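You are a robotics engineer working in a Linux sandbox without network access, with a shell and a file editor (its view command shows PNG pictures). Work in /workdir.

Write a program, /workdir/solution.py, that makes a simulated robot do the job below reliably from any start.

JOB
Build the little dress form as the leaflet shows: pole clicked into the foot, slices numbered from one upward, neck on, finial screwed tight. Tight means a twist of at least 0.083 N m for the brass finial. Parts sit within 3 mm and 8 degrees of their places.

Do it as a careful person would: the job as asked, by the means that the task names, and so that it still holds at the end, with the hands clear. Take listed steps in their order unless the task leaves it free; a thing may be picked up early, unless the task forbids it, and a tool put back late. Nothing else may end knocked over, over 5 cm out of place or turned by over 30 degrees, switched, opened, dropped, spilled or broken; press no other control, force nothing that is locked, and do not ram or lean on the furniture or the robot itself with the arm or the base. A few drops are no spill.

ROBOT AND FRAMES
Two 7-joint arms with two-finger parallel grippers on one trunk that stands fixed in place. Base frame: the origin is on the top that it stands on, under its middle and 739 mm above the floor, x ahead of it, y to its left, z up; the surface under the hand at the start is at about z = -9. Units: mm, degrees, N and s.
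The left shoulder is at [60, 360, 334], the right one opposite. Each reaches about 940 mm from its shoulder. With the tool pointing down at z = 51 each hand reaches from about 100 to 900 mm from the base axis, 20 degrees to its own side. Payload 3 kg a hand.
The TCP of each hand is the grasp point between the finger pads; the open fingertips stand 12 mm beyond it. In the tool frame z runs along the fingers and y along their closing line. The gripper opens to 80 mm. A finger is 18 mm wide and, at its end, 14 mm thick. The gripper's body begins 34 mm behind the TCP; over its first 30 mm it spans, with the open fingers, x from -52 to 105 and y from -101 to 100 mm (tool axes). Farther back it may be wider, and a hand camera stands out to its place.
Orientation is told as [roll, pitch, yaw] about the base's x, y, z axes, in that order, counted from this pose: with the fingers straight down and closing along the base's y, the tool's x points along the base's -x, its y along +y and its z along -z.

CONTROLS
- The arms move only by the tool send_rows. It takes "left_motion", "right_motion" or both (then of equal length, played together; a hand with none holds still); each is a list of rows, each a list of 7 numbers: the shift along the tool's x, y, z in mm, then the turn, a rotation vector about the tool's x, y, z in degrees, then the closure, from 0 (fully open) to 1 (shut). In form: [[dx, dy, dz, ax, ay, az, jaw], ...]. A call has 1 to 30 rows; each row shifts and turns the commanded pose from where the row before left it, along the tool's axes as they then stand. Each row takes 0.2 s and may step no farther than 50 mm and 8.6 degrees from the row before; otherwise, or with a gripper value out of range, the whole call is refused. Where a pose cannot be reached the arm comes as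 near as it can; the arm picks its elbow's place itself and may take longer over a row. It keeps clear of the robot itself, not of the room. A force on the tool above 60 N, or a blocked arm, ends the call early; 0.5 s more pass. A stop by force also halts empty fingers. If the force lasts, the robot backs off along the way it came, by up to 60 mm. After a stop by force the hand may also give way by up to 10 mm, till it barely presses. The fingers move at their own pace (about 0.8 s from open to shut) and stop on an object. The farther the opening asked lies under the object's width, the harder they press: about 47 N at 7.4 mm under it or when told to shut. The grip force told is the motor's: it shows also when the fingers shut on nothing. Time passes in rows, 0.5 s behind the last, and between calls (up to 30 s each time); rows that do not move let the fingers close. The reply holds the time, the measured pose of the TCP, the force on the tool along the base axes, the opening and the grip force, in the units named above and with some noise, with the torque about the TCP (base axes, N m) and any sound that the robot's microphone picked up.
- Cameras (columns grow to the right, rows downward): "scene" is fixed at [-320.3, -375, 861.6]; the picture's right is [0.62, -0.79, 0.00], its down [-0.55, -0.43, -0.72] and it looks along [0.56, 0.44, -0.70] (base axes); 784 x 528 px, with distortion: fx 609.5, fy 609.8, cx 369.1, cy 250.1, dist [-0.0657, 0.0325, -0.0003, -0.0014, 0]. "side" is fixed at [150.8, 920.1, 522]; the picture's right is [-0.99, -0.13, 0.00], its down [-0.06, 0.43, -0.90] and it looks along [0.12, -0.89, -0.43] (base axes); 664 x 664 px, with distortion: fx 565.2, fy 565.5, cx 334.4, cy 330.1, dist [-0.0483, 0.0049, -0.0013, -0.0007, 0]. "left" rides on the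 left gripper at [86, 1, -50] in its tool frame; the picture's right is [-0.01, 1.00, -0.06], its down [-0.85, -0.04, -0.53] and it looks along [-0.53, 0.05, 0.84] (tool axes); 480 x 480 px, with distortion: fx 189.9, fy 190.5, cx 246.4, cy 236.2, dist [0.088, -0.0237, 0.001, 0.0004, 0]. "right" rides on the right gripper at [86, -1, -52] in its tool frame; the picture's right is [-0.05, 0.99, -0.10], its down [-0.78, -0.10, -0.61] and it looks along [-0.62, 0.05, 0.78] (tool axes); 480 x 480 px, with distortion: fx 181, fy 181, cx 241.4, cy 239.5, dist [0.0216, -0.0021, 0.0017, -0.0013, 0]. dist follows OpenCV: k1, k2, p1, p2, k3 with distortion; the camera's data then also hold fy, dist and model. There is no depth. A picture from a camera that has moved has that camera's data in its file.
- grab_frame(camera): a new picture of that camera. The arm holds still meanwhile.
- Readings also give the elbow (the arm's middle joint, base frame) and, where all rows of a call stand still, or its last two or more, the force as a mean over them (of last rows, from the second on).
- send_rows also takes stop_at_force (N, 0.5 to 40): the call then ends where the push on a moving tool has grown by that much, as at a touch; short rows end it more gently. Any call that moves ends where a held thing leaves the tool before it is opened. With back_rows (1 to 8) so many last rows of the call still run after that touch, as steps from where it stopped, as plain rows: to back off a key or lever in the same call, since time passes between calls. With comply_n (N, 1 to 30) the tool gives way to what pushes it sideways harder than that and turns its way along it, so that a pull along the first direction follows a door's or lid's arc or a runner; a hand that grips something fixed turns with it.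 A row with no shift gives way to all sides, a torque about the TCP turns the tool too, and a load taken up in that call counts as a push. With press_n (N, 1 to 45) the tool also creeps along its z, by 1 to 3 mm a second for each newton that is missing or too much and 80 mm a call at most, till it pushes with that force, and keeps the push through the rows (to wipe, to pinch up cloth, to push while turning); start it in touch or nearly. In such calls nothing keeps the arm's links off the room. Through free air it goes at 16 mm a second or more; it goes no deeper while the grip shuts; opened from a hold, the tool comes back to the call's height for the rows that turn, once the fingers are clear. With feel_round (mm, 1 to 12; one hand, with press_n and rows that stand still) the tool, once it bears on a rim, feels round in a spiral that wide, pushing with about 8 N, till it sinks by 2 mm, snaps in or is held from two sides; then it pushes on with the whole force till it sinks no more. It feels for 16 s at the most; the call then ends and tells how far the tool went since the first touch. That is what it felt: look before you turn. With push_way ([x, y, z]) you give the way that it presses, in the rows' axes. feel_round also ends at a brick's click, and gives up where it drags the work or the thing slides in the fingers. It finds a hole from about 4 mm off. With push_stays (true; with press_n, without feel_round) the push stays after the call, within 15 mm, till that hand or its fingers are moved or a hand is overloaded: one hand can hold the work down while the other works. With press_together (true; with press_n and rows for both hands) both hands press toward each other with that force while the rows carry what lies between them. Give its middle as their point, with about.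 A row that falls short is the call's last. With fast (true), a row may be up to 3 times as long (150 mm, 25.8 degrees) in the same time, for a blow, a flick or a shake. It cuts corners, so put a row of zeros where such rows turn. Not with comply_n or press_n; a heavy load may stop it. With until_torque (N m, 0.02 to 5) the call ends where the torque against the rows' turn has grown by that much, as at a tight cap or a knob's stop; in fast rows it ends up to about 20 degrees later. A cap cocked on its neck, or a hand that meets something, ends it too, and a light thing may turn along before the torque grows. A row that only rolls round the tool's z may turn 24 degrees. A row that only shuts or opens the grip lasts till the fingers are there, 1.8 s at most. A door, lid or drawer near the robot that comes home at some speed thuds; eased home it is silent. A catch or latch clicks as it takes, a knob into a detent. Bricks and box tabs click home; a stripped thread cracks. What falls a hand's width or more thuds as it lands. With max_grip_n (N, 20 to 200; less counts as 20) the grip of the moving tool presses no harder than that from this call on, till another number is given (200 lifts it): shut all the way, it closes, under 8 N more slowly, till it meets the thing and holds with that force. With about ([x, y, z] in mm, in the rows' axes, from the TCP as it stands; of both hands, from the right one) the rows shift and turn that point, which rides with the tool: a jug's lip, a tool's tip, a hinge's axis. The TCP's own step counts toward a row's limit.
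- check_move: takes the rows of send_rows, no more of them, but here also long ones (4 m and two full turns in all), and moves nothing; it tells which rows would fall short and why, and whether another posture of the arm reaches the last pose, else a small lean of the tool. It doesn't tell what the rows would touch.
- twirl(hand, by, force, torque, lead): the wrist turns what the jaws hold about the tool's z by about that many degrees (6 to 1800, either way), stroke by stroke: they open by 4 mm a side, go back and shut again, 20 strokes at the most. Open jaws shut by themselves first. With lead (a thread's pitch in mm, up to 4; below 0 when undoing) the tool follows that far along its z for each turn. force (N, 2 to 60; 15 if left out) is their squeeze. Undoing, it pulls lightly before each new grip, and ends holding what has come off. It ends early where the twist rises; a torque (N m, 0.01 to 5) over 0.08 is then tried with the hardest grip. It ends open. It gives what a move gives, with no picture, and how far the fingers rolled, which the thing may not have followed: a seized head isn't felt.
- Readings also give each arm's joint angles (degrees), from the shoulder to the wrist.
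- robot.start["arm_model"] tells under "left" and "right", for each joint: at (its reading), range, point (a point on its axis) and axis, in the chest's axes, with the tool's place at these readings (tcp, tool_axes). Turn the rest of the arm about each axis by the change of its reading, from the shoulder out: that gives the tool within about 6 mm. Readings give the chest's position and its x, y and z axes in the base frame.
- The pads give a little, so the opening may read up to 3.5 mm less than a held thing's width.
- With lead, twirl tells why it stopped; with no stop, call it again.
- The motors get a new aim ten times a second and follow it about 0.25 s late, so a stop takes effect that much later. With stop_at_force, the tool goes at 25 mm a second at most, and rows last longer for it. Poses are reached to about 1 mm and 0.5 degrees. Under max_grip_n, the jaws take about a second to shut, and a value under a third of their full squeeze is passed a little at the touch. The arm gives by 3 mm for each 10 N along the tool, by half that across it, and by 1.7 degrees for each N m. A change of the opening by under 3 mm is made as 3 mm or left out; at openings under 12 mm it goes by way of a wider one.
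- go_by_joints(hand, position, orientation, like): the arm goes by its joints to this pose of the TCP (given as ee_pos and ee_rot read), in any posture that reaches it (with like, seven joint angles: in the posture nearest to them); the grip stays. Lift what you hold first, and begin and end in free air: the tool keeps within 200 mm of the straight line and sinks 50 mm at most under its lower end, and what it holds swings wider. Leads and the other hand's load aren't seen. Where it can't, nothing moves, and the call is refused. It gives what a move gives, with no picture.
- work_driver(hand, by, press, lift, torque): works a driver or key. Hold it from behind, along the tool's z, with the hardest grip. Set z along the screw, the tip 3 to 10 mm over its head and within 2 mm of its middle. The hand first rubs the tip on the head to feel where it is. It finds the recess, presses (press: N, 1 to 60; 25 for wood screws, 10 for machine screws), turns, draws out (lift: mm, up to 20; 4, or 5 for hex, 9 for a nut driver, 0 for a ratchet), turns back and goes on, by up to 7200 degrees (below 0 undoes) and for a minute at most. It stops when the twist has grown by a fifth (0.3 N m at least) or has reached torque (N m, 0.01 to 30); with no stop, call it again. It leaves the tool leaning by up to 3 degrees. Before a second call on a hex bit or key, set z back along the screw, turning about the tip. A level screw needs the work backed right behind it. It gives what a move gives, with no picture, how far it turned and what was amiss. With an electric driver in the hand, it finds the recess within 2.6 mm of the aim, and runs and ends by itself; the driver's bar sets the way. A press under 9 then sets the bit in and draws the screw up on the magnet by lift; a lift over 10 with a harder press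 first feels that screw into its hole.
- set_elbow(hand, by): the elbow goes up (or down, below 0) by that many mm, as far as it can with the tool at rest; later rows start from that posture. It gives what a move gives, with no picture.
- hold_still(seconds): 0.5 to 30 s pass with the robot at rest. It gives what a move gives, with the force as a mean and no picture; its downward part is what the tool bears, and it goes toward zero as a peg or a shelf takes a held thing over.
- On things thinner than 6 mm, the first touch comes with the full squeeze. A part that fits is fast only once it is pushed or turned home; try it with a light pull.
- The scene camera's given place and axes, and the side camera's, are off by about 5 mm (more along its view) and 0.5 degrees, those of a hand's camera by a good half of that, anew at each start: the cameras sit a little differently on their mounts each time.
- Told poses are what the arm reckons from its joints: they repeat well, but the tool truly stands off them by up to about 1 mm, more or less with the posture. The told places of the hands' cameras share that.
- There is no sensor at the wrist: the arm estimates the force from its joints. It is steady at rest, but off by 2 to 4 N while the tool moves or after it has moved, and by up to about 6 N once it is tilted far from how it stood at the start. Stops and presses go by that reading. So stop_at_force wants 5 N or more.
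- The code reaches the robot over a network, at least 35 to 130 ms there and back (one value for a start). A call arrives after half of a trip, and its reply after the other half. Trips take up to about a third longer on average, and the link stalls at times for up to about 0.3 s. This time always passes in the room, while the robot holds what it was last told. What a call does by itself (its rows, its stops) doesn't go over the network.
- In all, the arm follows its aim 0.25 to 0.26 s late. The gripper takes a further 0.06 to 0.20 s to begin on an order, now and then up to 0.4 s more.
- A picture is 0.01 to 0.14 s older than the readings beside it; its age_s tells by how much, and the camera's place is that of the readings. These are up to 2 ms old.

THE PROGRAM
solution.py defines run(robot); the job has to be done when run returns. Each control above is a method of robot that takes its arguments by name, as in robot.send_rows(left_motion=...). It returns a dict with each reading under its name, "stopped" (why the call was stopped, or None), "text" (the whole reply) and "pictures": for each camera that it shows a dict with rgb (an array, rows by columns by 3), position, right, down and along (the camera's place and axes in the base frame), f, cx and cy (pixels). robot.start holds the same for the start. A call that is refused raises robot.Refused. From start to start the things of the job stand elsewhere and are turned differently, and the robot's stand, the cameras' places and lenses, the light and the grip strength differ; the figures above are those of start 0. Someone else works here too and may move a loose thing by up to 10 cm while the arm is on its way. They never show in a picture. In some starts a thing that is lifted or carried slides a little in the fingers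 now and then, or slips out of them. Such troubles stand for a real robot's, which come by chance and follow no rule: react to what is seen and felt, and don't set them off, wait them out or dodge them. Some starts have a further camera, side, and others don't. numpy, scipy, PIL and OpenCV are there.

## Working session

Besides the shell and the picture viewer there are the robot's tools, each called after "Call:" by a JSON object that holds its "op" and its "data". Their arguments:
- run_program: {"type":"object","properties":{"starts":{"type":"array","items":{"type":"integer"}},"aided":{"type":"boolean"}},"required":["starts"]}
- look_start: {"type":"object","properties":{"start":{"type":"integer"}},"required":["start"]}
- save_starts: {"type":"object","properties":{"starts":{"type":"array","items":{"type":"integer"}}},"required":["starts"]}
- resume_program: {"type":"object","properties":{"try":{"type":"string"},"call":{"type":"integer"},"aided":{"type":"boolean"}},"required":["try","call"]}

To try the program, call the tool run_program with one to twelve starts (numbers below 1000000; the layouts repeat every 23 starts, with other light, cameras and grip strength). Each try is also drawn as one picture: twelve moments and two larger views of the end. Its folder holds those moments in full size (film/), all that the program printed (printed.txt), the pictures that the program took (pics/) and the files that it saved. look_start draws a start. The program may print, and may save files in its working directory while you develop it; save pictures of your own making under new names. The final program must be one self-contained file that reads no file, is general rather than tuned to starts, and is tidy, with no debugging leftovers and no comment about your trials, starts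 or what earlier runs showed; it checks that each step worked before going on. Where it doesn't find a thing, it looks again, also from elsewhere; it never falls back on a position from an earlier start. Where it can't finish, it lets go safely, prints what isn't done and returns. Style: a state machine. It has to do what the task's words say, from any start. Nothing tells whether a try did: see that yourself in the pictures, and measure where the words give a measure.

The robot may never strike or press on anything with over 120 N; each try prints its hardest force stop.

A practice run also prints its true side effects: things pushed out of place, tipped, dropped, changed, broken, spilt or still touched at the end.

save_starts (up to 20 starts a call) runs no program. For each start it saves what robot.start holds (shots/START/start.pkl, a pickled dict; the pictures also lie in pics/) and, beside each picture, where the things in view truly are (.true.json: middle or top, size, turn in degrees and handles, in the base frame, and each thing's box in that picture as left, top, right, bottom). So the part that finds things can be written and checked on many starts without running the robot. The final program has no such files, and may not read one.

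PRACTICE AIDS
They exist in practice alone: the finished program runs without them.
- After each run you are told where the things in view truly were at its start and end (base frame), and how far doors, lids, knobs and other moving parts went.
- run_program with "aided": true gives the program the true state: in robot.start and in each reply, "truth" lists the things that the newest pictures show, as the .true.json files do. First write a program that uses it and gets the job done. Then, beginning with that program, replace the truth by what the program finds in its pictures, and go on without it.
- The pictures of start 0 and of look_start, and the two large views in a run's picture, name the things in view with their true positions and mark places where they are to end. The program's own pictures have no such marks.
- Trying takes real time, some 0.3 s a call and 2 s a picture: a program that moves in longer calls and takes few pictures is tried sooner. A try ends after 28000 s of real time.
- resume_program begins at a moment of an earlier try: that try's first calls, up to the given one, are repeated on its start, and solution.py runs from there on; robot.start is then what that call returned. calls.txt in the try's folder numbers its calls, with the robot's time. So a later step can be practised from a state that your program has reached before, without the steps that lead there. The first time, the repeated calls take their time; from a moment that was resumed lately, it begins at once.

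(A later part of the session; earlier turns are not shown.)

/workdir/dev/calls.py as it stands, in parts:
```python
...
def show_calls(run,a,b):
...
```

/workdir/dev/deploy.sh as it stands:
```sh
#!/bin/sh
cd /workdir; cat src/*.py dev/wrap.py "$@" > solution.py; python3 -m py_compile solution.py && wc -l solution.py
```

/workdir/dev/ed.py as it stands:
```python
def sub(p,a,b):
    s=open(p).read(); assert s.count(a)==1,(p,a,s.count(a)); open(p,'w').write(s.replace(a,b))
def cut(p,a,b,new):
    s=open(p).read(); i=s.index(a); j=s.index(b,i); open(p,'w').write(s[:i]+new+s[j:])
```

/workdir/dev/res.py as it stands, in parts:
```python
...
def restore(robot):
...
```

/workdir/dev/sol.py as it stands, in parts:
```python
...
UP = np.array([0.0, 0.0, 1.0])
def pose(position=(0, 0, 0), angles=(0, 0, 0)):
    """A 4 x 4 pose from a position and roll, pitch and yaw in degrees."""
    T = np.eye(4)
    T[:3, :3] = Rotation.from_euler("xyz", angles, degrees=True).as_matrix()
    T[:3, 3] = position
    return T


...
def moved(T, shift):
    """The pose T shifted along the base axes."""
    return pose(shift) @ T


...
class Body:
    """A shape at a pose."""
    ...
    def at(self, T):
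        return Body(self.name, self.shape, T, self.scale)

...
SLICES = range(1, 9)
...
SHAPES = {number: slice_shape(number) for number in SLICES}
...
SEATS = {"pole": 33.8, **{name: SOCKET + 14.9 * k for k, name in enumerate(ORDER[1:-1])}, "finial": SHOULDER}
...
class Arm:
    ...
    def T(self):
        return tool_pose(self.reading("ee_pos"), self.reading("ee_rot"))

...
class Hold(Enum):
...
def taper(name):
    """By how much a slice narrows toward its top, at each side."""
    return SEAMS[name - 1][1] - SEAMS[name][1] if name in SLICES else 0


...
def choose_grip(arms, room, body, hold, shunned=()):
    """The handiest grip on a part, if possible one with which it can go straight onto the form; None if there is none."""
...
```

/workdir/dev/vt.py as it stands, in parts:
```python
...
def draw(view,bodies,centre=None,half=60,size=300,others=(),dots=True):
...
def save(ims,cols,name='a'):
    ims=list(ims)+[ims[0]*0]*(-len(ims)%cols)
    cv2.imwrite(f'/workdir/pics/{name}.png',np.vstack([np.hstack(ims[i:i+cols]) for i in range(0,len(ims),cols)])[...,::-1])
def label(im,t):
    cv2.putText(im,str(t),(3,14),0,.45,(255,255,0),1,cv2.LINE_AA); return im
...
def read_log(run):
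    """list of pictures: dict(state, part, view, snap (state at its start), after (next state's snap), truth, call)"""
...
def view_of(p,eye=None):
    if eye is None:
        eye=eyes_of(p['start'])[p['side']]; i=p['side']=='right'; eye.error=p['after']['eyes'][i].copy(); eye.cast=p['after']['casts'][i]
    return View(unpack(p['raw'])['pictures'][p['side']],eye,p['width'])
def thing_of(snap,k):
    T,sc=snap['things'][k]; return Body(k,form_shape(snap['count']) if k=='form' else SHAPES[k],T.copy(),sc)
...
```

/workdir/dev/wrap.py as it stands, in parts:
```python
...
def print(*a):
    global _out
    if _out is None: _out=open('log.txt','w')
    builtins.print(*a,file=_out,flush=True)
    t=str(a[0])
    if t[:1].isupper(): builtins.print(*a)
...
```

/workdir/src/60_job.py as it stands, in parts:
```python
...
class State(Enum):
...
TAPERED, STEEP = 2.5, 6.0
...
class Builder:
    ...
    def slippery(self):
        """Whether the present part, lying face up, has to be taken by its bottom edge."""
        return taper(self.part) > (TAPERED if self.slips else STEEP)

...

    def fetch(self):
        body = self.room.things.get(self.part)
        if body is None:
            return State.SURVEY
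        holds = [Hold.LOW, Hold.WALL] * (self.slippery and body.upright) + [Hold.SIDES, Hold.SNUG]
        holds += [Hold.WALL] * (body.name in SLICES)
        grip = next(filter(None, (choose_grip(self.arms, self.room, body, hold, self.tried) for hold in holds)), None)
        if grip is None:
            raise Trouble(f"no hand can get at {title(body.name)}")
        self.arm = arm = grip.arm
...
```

View /workdir/pics/a.png

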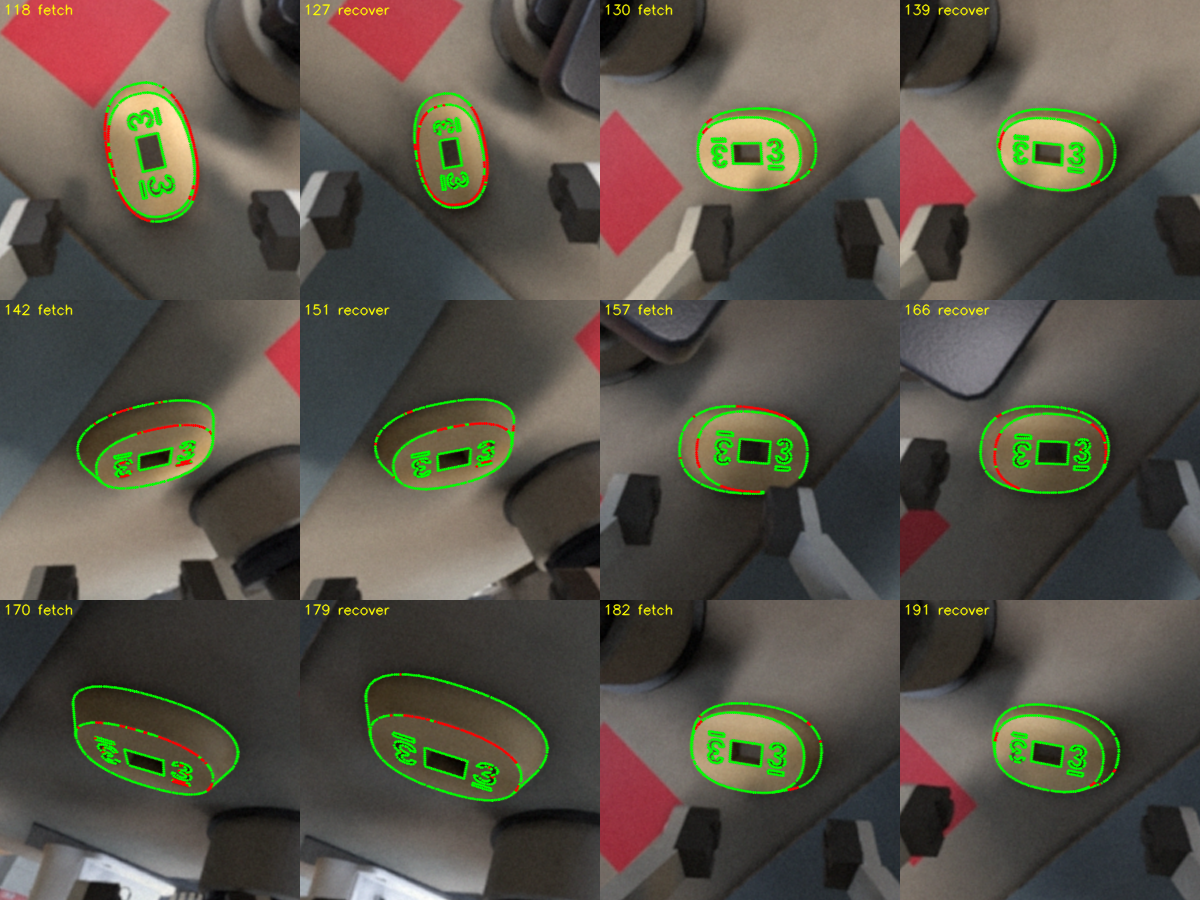

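```bash
cd /workdir && cat dev/mkresume.py; grep -n "slips\|slippery\|STEEP\|TAPERED\|self.tried" src/*.py dev/wrap.py; cat dev/wrap.py
```

```text
# ./py RUN CALL STATE < dev/mkresume.py  -> dev/res.py
import base64
run,call,state=sys.argv[1],int(sys.argv[2]),sys.argv[3]
C=calls_of(run); st=dict(C[0][2]); st['pictures']={k:{a:b for a,b in p.items() if a!='rgb'} for k,p in st['pictures'].items()}; st.pop('truth',None)
name,snap=C[call+1][3]; rd={}
for c in C[1:call+1]:
    if not isinstance(c[2],str) and c[0]!='grab_frame': rd={k:v for k,v in c[2].items() if k not in('pictures','truth')}
print('snapshot of',name,'count',snap['count'],'first call of it:',min(i for i in range(1,len(C)) if C[i][3][1] is snap))
open('/workdir/dev/res.py','w').write(f'''
import base64
_ST,_SNAP,_RD=pickle.loads(base64.b64decode({base64.b64encode(pickle.dumps((st,snap,rd)))!r}))
def restore(robot):
    spy=Spy(robot); spy.start=_ST; spy.n={call}; spy.put(('start',{{}},{{**_ST,'pictures':{{k:{{**p,'rgb':cv2.imencode('.png',np.zeros((2,2,3),'u1'))[1]}} for k,p in _ST['pictures'].items()}}}}))
    b=Builder(spy); s=_SNAP; b.link.readings.update(_RD); b.count=s['count']; b.surveys=s['surveys']; b.way=s['way']
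    b.room.furnish(s['board'],s['scale'])
    b.room.things={{k:Body(k,form_shape(b.count) if k=='form' else SHAPES[k],T,sc) for k,(T,sc) in s['things'].items() if not isinstance(k,tuple)}}
    for a,e,c,(aim,o) in zip(b.arms,s['eyes'],s['casts'],s['aims']): a.eye.error,a.eye.cast,a.aim,a.opening=e,c,aim,o
    b.arm=b.arms[s['arm']=='right']
    if s['held']: b.arm.held=Body(s['held'][0],SHAPES[s['held'][0]],s['held'][1],s['scale'])
    return b
def run(robot):
    try: restore(robot).run(State.{state})
    except Exception: print(traceback.format_exc())
''')
src/60_job.py:22:TAPERED, STEEP = 2.5, 6.0
src/60_job.py:44:        self.setbacks = self.slips = 0  # with the present part
src/60_job.py:46:        self.tried = []        # the grips used on the present part
src/60_job.py:60:    def slippery(self):
src/60_job.py:62:        return taper(self.part) > (TAPERED if self.slips else STEEP)
src/60_job.py:78:        self.count, self.tried = self.count + 1, []
src/60_job.py:79:        self.setbacks = self.slips = 0
src/60_job.py:126:        holds = [Hold.LOW, Hold.WALL] * (self.slippery and body.upright) + [Hold.SIDES, Hold.SNUG]
src/60_job.py:128:        grip = next(filter(None, (choose_grip(self.arms, self.room, body, hold, self.tried) for hold in holds)), None)
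src/60_job.py:141:            self.tried.append(grip)
src/60_job.py:143:        gentle = taper(body.name) * body.T[2, 2] > TAPERED and grip.hold in (Hold.SIDES, Hold.SNUG)
src/60_job.py:146:        self.tried.append(grip)
src/60_job.py:149:            self.slips += 1
src/60_job.py:279:        tool, q = choose_rest(arm, self.room, self.slippery and arm.held.T[2, 2] < 0)


# ---- dev wrapper
DEBUG = True
import builtins
_out=None
def print(*a):
    global _out
    if _out is None: _out=open('log.txt','w')
    builtins.print(*a,file=_out,flush=True)
    t=str(a[0])
    if t[:1].isupper(): builtins.print(*a)
import pickle, time, traceback
np.set_printoptions(precision=2, suppress=True, linewidth=170)
def key_(n):
    for i,k in enumerate(['one','two','three','four','five','six','seven','eight']):
        if n==f'number {k} slice': return i+1
    return n.split()[-1]
def pack(r):
    r=dict(r); r['pictures']={k:{**p,'rgb':cv2.imencode('.png',p['rgb'],[cv2.IMWRITE_PNG_COMPRESSION,1])[1]} for k,p in r.get('pictures',{}).items()}
    return r
class Spy:
    def __init__(s,robot):
        s.r=robot; s.Refused=robot.Refused; s.start=robot.start; s.n=0; s.pics=0; s.truth={}
        s.f=None if 'replay' in vars(type(robot)) else open('log.pkl','wb'); s.put(('start',{},pack(robot.start)))
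    def put(s,x):
        if s.f: pickle.dump(x,s.f); s.f.flush()
    def __getattr__(s,name):
        def call(**kw):
            s.n+=1
            try: r=getattr(s.r,name)(**kw)
            except s.Refused as e:
                s.put((name,kw,str(e))); print('   !refused',s.n,name,str(e)[:110]); raise
            s.put((name,kw,pack(r))); s.pics+=name=='grab_frame'
            for t in r.get('truth',[]) if name=='grab_frame' else []: s.truth[key_(t['name'])]=t
            odd=[l[:90] for l in r['text'].split('\n') if l.startswith(('heard','stopped','fingers rolled')) or 'leant' in l or 'short' in l]
            if odd: print('   !',s.n,name,odd)
            return r
        return call
def _state(name):
    old=getattr(Builder,name)
    def new(self):
        spy=self.link.robot; t=time.process_time()
        print(f"{name} {ORDER[min(self.count,10)]} call {spy.n} pic {spy.pics} t {self.link.readings['clock']}")
        spy.put(('state',name,dict(count=self.count,arm=self.arm.side,things={k:(b.T,b.scale) for k,b in self.room.things.items()},board=self.room.board,scale=self.room.scale,
            eyes=[a.eye.error.copy() for a in self.arms],casts=[a.eye.cast for a in self.arms],held=self.arm.held and (self.arm.held.name,self.arm.held.T),way=self.way,surveys=self.surveys,aims=[(a.aim,a.opening) for a in self.arms])))
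        try: return old(self)
        finally:
            a=self.arm
            if name=='survey':
                print('   eyes',[a.eye.error[:3] for a in self.arms],'scale %.3f'%self.room.scale,'cpu %.0f'%(time.process_time()-t),{k:round(np.degrees(np.arccos(b.T[2,2].clip(-1,1)))) for k,b in self.room.things.items() if b.T[2,2]<.9995})
                E=[b.world(b.shape.height/2*UP)-spy.truth[k]['centre'] for k,b in self.room.things.items() if k in spy.truth and k in ORDER]
                if E: print('   err mean',np.mean(E,0),'max',np.abs(E).max(0))
            if name in('fetch','line_up') and a.held:
                H=DOWN@a.held.T
                print('   held',a.side,H[:3,3],Rotation.from_matrix(H[:3,:3]).as_euler('xyz',degrees=True).round(1),'w',a.width,'tool',a.reading('ee_pos'),a.reading('ee_rot'))
            if name=='line_up' and self.way: print('   hover off',(a.T-self.way[1])[:3,3],'form',self.form.T[:3,3],'%.1f'%yaw_of(self.form.T),[spy.truth['foot'][k] for k in('centre','yaw')] if 'foot' in spy.truth else '')
    setattr(Builder,name,new)
for _s in State:
    if _s is not State.DONE: _state(_s.name.lower())
_run=run
def run(robot):
    try: _run(Spy(robot))
    except Exception: print(traceback.format_exc())
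```

```bash
cd /workdir && python3 - <<'E'
exec(open('dev/ed.py').read())
sub('src/60_job.py','''        holds = [Hold.LOW, Hold.WALL] * (self.slippery and body.upright) + [Hold.SIDES, Hold.SNUG]
        holds += [Hold.WALL] * (body.name in SLICES)
        grip = next(filter(None, (choose_grip(self.arms, self.room, body, hold, self.tried) for hold in holds)), None)
''','''        grip = next(filter(None, (choose_grip(self.arms, self.room, body, hold, self.tried) for hold in self.holds(body))), None)
''')
sub('src/60_job.py','''    def fetch(self):
''','''    def holds(self, body):
        """The kinds of hold for a part, the surest first. One that has just been used twice in vain comes last."""
        holds = [Hold.SIDES, Hold.SNUG] + [Hold.WALL] * (body.name in SLICES)
        if self.slippery and body.upright:
            holds = [Hold.LOW, Hold.WALL, *holds[:2]] if taper(body.name) > STEEP else [Hold.LOW, *holds]
        return sorted(holds, key=lambda hold: [grip.hold for grip in self.tried[-2:]] == [hold] * 2)

    def fetch(self):
''')
sub('src/60_job.py','has to be taken by its bottom edge','is best taken by its bottom edge')
E
./py 051_start1030 127 FETCH < dev/mkresume.py
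cat > dev/res2.py <<'E'
def run(robot):
    try:
        b=restore(robot); b.slips=1
        old=b.next_part
        def np_():
            old(); return State.LEAVE
        b.next_part=np_
        b.run(State.FETCH)
    except Exception: print(traceback.format_exc())
E
dev/deploy.sh dev/res.py dev/res2.py
```

```text
snapshot of fetch count 3 first call of it: 128
2059 solution.py
```

Call:
{"op": "resume_program", "data": {"try": "051_start1030", "call": 127}}

```text
start 1030: the program ran to its end; ended at 333 s after 45 calls; force stops 0; side effects: none; picture: runs/052_start1030/film.png
truly, at the start (base frame, mm): iron foot middle [331.0, 14.0, 31.0], turned -114.0 degrees; number one slice middle [284.0, -158.0, 10.0], turned -104.0 degrees; number two slice middle [257.0, 183.0, 10.0], turned 86.0 degrees; number three slice middle [104.0, -51.0, 4.0], turned -142.0 degrees; number four slice middle [507.0, 298.0, 10.0], turned 65.0 degrees; number five slice middle [432.0, -34.0, 10.0], turned 3.0 degrees; number six slice middle [439.0, 70.0, 10.0], turned 109.0 degrees; number seven slice middle [203.0, -320.0, 10.0], turned -89.0 degrees; number eight slice middle [371.0, -257.0, 10.0], turned -55.0 degrees; wooden neck middle [390.0, 321.0, 11.0], turned 98.0 degrees; flat pole middle [397.0, -125.0, 94.0], turned 76.0 degrees; brass finial middle [306.0, 331.0, 17.0], turned 9.0 degrees; leaflet middle [595.0, -76.0, 129.0], turned -105.0 degrees; blue work board middle [332.0, 3.0, 11.0], turned -104.0 degrees; orange t-shirt middle [426.0, 516.0, 27.0], its own corners (two of the hem, then the upper outer ends) [[430.0, 480.0, 3.0], [440.0, 505.0, -3.0], [522.0, 552.0, -3.0], [320.0, 513.0, -3.0]], the middle of its top edge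 [418.0, 563.0, -2.0], 21% lying open
truly, at the end (base frame, mm): iron foot middle [331.0, 14.0, 31.0], turned -114.0 degrees; number one slice middle [332.0, 14.0, 67.0], turned -112.0 degrees; number two slice middle [331.0, 14.0, 83.0], turned 66.0 degrees; number three slice middle [331.0, 14.0, 99.0], turned -114.0 degrees; number four slice middle [507.0, 298.0, 10.0], turned 65.0 degrees; number five slice middle [432.0, -34.0, 10.0], turned 3.0 degrees; number six slice middle [439.0, 70.0, 10.0], turned 109.0 degrees; number seven slice middle [203.0, -320.0, 10.0], turned -89.0 degrees; number eight slice middle [371.0, -257.0, 10.0], turned -55.0 degrees; wooden neck middle [391.0, 321.0, 11.0], turned 98.0 degrees; flat pole middle [331.0, 14.0, 126.0], turned 66.0 degrees; brass finial middle [306.0, 331.0, 17.0], turned 9.0 degrees
INSPECT: slice 3 is not to be seen in its place
Not done: slice 4, slice 5, slice 6, slice 7, slice 8, the neck, the finial
```

```bash
cd /workdir && cut -c1-200 runs/052_start1030/log.txt | head -60
```

```text
fetch 3 call 127 pic 0 t 242.2
   recognise 3 0.74
   reads [0.83 0.16 0.92 0.13 0.88 0.16 0.85 0.14] 1.0
   ! 132 send_rows ['stopped in row 7 (right hand): the force on the tool changed by as much as was asked; the ']
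   load 1 0.83 [  3.61   0.49 -14.81]
   held right [  3.61   0.49 -14.81] [ -0.2 -26.4   0. ] w 51.5 tool [139.2 -30.2  68.8] [ 0.1 27.  33.9]
line_up 3 call 136 pic 2 t 253.7
   load 1 0.9 [  3.54   0.44 -14.91]
   form 0.73 tip 0.59 [-0.13  0.57  0.07]
   held right [  3.54   0.44 -14.91] [ -0.4 -26.6   0.2] w 51.5 tool [333.3  16.9 241.1] [ 0.6 26.5 66.9]
   hover off [-0.1  -0.43 12.22] form [331.34  14.24   2.17] 66.6 
lower 3 call 140 pic 3 t 259.2
   lowered 33.9 [0. 0.] off [-0.22  0.01]
inspect 3 call 142 pic 3 t 263.0
   ! 143 send_rows ['heard: thud']
   mounted 3 0.7 [-0.07 -0.07  6.25]
INSPECT: slice 3 is not to be seen in its place
recover 3 call 145 pic 4 t 265.5
survey 3 call 148 pic 4 t 269.4
   slice 5 [0.9  0.85 0.78]
   slice 1 [0.87 0.58 0.3 ]
   slice 7 [0.87 0.83 0.75]
   slice 4 [0.95 0.85 0.85]
   slice 6 [0.91 0.81 0.74]
   slice 8 [0.91 0.64 0.54]
   guess 3 [  62.33 -122.41   -3.52] [0.15, 0.25]
   guess neck [307.43 335.41   7.41] [0.35, 0.4]
   guess finial [306.13 331.47  16.03] [0.76, 0.48]
   guess neck [390.54 320.83   9.77] [0.95, 0.67]
   mounted 3 0.8 [0.22 0.26 0.04]
   eyes [array([ 4.19, -1.15, -1.27]), array([-0.64,  2.36,  1.03])] scale 1.053 cpu 22 {}
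leave 4 call 171 pic 14 t 308.1
Not done: slice 4, slice 5, slice 6, slice 7, slice 8, the neck, the finial
```

```bash
cd /workdir && grep -B3 -A12 "no clear way" runs/051_start1026/log.txt | cut -c1-170; echo ----; grep -B22 -A14 "did not go onto" runs/051_start1032/log.txt | grep -v "   !" | cut -c1-170; echo ----; grep -B6 -A12 "missed slice" runs/051_start1034/log.txt | cut -c1-170; echo ---; grep -B1 "is not to be seen" runs/051*/log.txt | cut -c1-150; tail -5 runs/051_start1031/log.txt
```

```text
inspect neck call 241 pic 52 t 360.0
   mounted neck 0.64 [ 0.4   1.04 -0.07]
fetch finial call 244 pic 53 t 362.5
FETCH: no clear way for the right arm
recover finial call 246 pic 53 t 370.2
   recognise finial 0.0
survey finial call 249 pic 54 t 380.0
   guess finial [265.26 410.58  18.05] [0.79, 0.61]
   eyes [array([ 3.3 , -0.87, -1.12]), array([ 0.06, -0.39,  0.26])] scale 1.022 cpu 9 {}
fetch finial call 274 pic 64 t 418.8
   recognise finial 0.76
   load 1 0.69 [ -1.74  -0.02 -12.9 ]
   load 2 0.63 [ -2.11  -0.13 -12.88]
   load 3 0.53 [ -0.36   2.14 -12.08]
   held right [ -1.74  -0.02 -12.9 ] [  -1.7   -2.3 -120.3] w 26.3 tool [263.6 409.1  80.3] [  0.1  -0.1 165.1]
line_up finial call 287 pic 66 t 451.1
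----
   studs [0.31]
   load 1 0.86 [  -1.      0.05 -142.91]
   held right [  -1.      0.05 -142.91] [-0.1  0.2 -0.2] w 11.5 tool [417.7 -91.3 209.8] [ 0.   0.1 82.1]
line_up pole call 37 pic 12 t 79.9
   load 1 0.85 [  -2.21   -0.   -143.06]
   held right [  -2.21   -0.   -143.06] [-0.1  0.8 -0.2] w 11.5 tool [385.9  40.9 210.8] [  0.3  -0.7 137.5]
   hover off [-0.08 -0.2  12.17] form [386.06  40.83   0.93] -42.3 
lower pole call 40 pic 13 t 82.8
   lowered -0.6 [0. 0.] off [-0.02 -0.07]
   lowered -0.4 [0. 0.] off [0.24 0.19]
   lowered -0.4 [0.8 0. ] off [0.63 0.45]
   lowered -0.2 [0.25 0.76] off [-0.4   1.32]
   lowered -0.2 [-0.65  0.47] off [-0.14  0.57]
   lowered -0.1 [-0.65 -0.47] off [-0.31 -1.12]
   lowered 0.1 [ 0.25 -0.76] off [ 0.79 -0.01]
LOWER: the pole did not go onto the form
recover pole call 73 pic 13 t 111.1
line_up pole call 75 pic 13 t 113.7
   load 1 0.86 [  -1.35    0.28 -142.63]
   held right [  -1.35    0.28 -142.63] [ 0.   0.5 -0.2] w 11.5 tool [385.8  41.  210.5] [  0.   -0.6 137.7]
   hover off [-0.21  0.21 12.3 ] form [386.05  40.53   0.95] -42.4 
lower pole call 78 pic 14 t 115.8
   lowered -0.6 [0. 0.] off [-0.13  0.67]
   lowered 19.3 [0. 0.] off [ 0.3  -0.18]
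click pole call 87 pic 14 t 125.1
inspect pole call 92 pic 14 t 131.3
   mounted pole 0.72 [ 0.01  0.08 -0.07]
----
   lowered 38.8 [-0.65 -0.47] off [-0.62 -0.61]
inspect 7 call 205 pic 41 t 300.0
   mounted 7 0.8 [0.69 0.61 0.35]
fetch 8 call 208 pic 42 t 302.7
   recognise 8 0.91
   reads [0.18 0.8  0.19 0.76 0.16 0.9  0.21 0.93] 1.0
FETCH: the fingers missed slice 8
recover 8 call 215 pic 43 t 315.0
   recognise 8 0.07
   reads [0.43 0.55 0.4  0.54 0.37 0.56 0.45 0.57] 0.02
survey 8 call 219 pic 44 t 319.2
   slice 8 [0.9  0.86 0.91]
   guess neck [336.09 295.36   9.8 ] [0.35, 0.32]
   guess finial [337.59 292.82  19.3 ] [0.77, 0.47]
   guess neck [375.66 326.18  12.73] [0.93, 0.78]
   eyes [array([-0.39, -0.22, -6.38]), array([-1.39,  3.16, -2.63])] scale 1.025 cpu 14 {}
fetch 8 call 242 pic 54 t 355.0
   recognise 8 0.87
   reads [0.15 0.74 0.18 0.71 0.15 0.83 0.21 0.86] 1.0
---
runs/051_start1025/log.txt-   mounted 3 0.74 [0.18 0.54 3.59]
runs/051_start1025/log.txt:INSPECT: slice 3 is not to be seen in its place
--
runs/051_start1029/log.txt-   mounted neck 0.46 [-0.62 -0.1   1.77]
runs/051_start1029/log.txt:INSPECT: the neck is not to be seen in its place
--
runs/051_start1030/log.txt-   mounted 1 0.82 [-0.43 -0.54  3.38]
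runs/051_start1030/log.txt:INSPECT: slice 1 is not to be seen in its place
The finial has taken a twist of at least 0.31 N m.
inspect finial call 379 pic 56 t 627.1
   mounted finial 0.71 [ 0.12 -0.22 -0.09]
leave finial call 381 pic 57 t 628.3
The dress form is built.
```

View /workdir/runs/051_start1031/film.png

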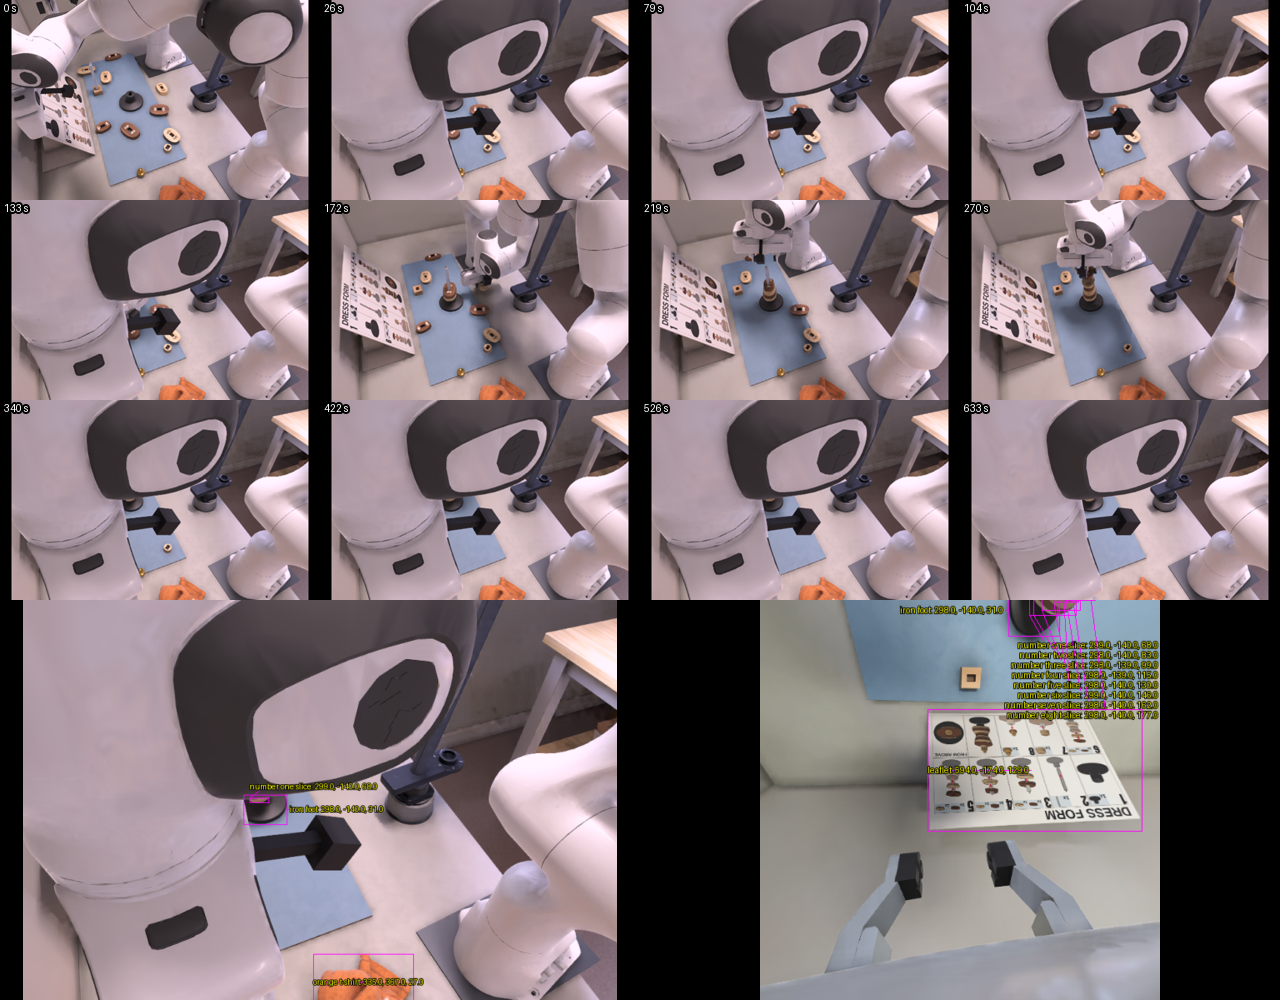

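```bash
cd /workdir && ./py <<'E'
ims=[]
for run,part in [('051_start1031','finial'),('051_start1030',1),('052_start1030',3),('051_start1025',3),('051_start1029','neck')]:
    p=[p for p in read_log(run) if p['state']=='inspect' and p['part']==part][0]
    v=view_of(p); f=thing_of(p['snap'],'form'); b=Body(part,SHAPES[part],f.T@pose(SEATS[part]*f.scale*UP),f.scale)
    ims.append(label(draw(v,[b],b.middle,75,400,others=[f.at(moved(f.T,-UP))]),f"{run} {part}"))
save(ims,3)
show_calls('051_start1034',209,216)
E
```

```text
209 fetch send_r r (3, [0.0, 0.0, 0.0, 0.0, 0.0, 0.0], 0.49) {'max_grip_n': 200} [374.2, -2.0, 247.2] [-0.1, -0.5, 94.3] F [-0.5, -1.6, -0.9] Tz -0.22 w 40.0   t 305.5
210 fetch go_by_ r   [513.8, -253.1, 137.3] [-13.3, 26.3, -62.6] F [-1.5, -2.0, 0.0] Tz -0.16 w 40.0   t 308.6
211 fetch go_by_ r   [513.6, -253.7, 87.1] [-13.2, 26.4, -62.4] F [-0.2, -2.7, -0.4] Tz -0.22 w 40.0   t 309.5
212 fetch pic {'camera': 'right'}
213 fetch send_r r (2, [0.5, -0.2, 30.5, 0.2, -0.1, 0.2], 0.49)  [501.2, -244.6, 60.2] [-13.7, 26.3, -62.6] F [-0.7, -3.2, -0.7] Tz -0.12 w 40.0   t 310.6
214 fetch send_r r (7, [-14.8, 7.1, 29.2, -0.0, 0.0, 0.0], 0.49) {'stop_at_force': 7} [500.8, -244.6, 26.9] [-13.7, 26.4, -62.6] F [-0.1, -2.0, -0.8] Tz -0.06 w 40.0   t 312.5
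215 fetch send_r r (3, [0.0, 0.0, 0.0, 0.0, 0.0, 0.0], 0.68) {'max_grip_n': 20} [500.8, -244.5, 27.3] [-13.6, 26.4, -62.6] F [-1.2, -2.9, -1.1] Tz -0.2 w 25.0   t 315.0
216 recover hold_s r  {'seconds': 1} [500.8, -244.5, 27.3] [-13.6, 26.4, -62.6] F [-1.3, -3.0, -1.1] Tz -0.2 w 25.0   t 316.5
```

View /workdir/pics/a.png

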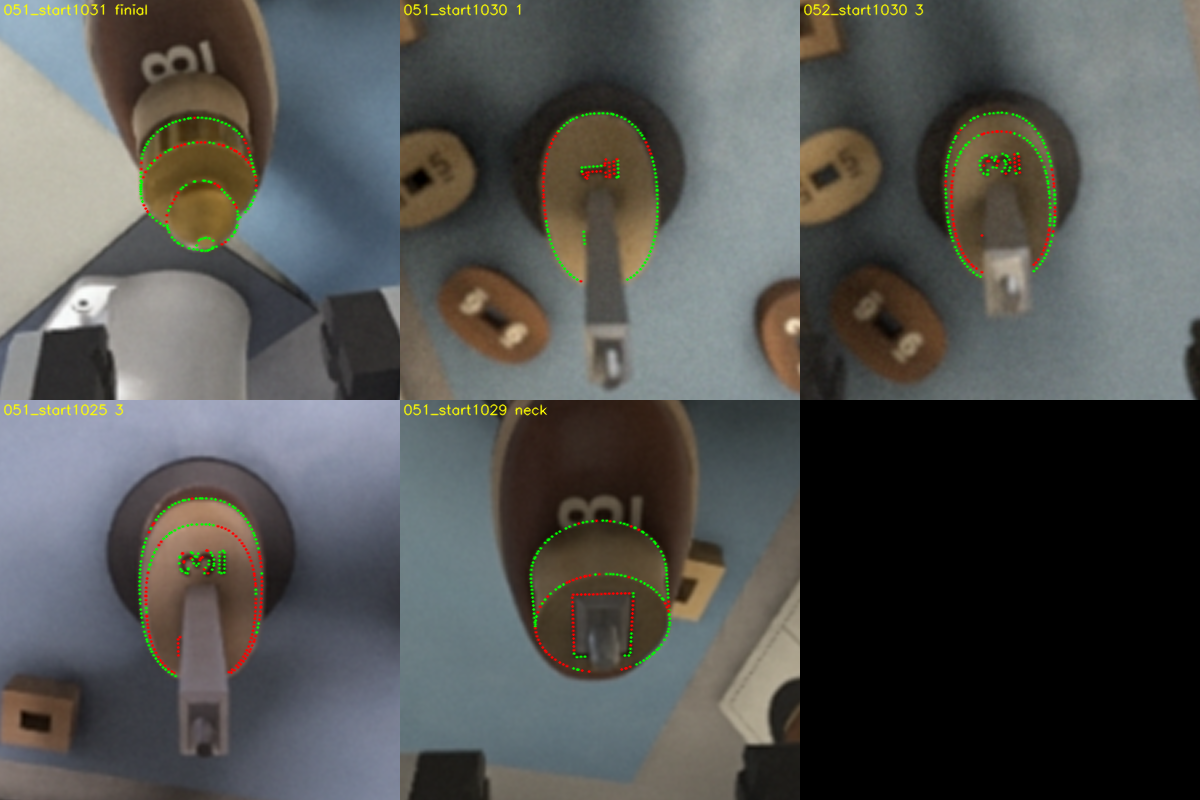

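```bash
cd /workdir
cp -r src dev/keep/src_w9; dev/deploy.sh
```

```text
2035 solution.py
```

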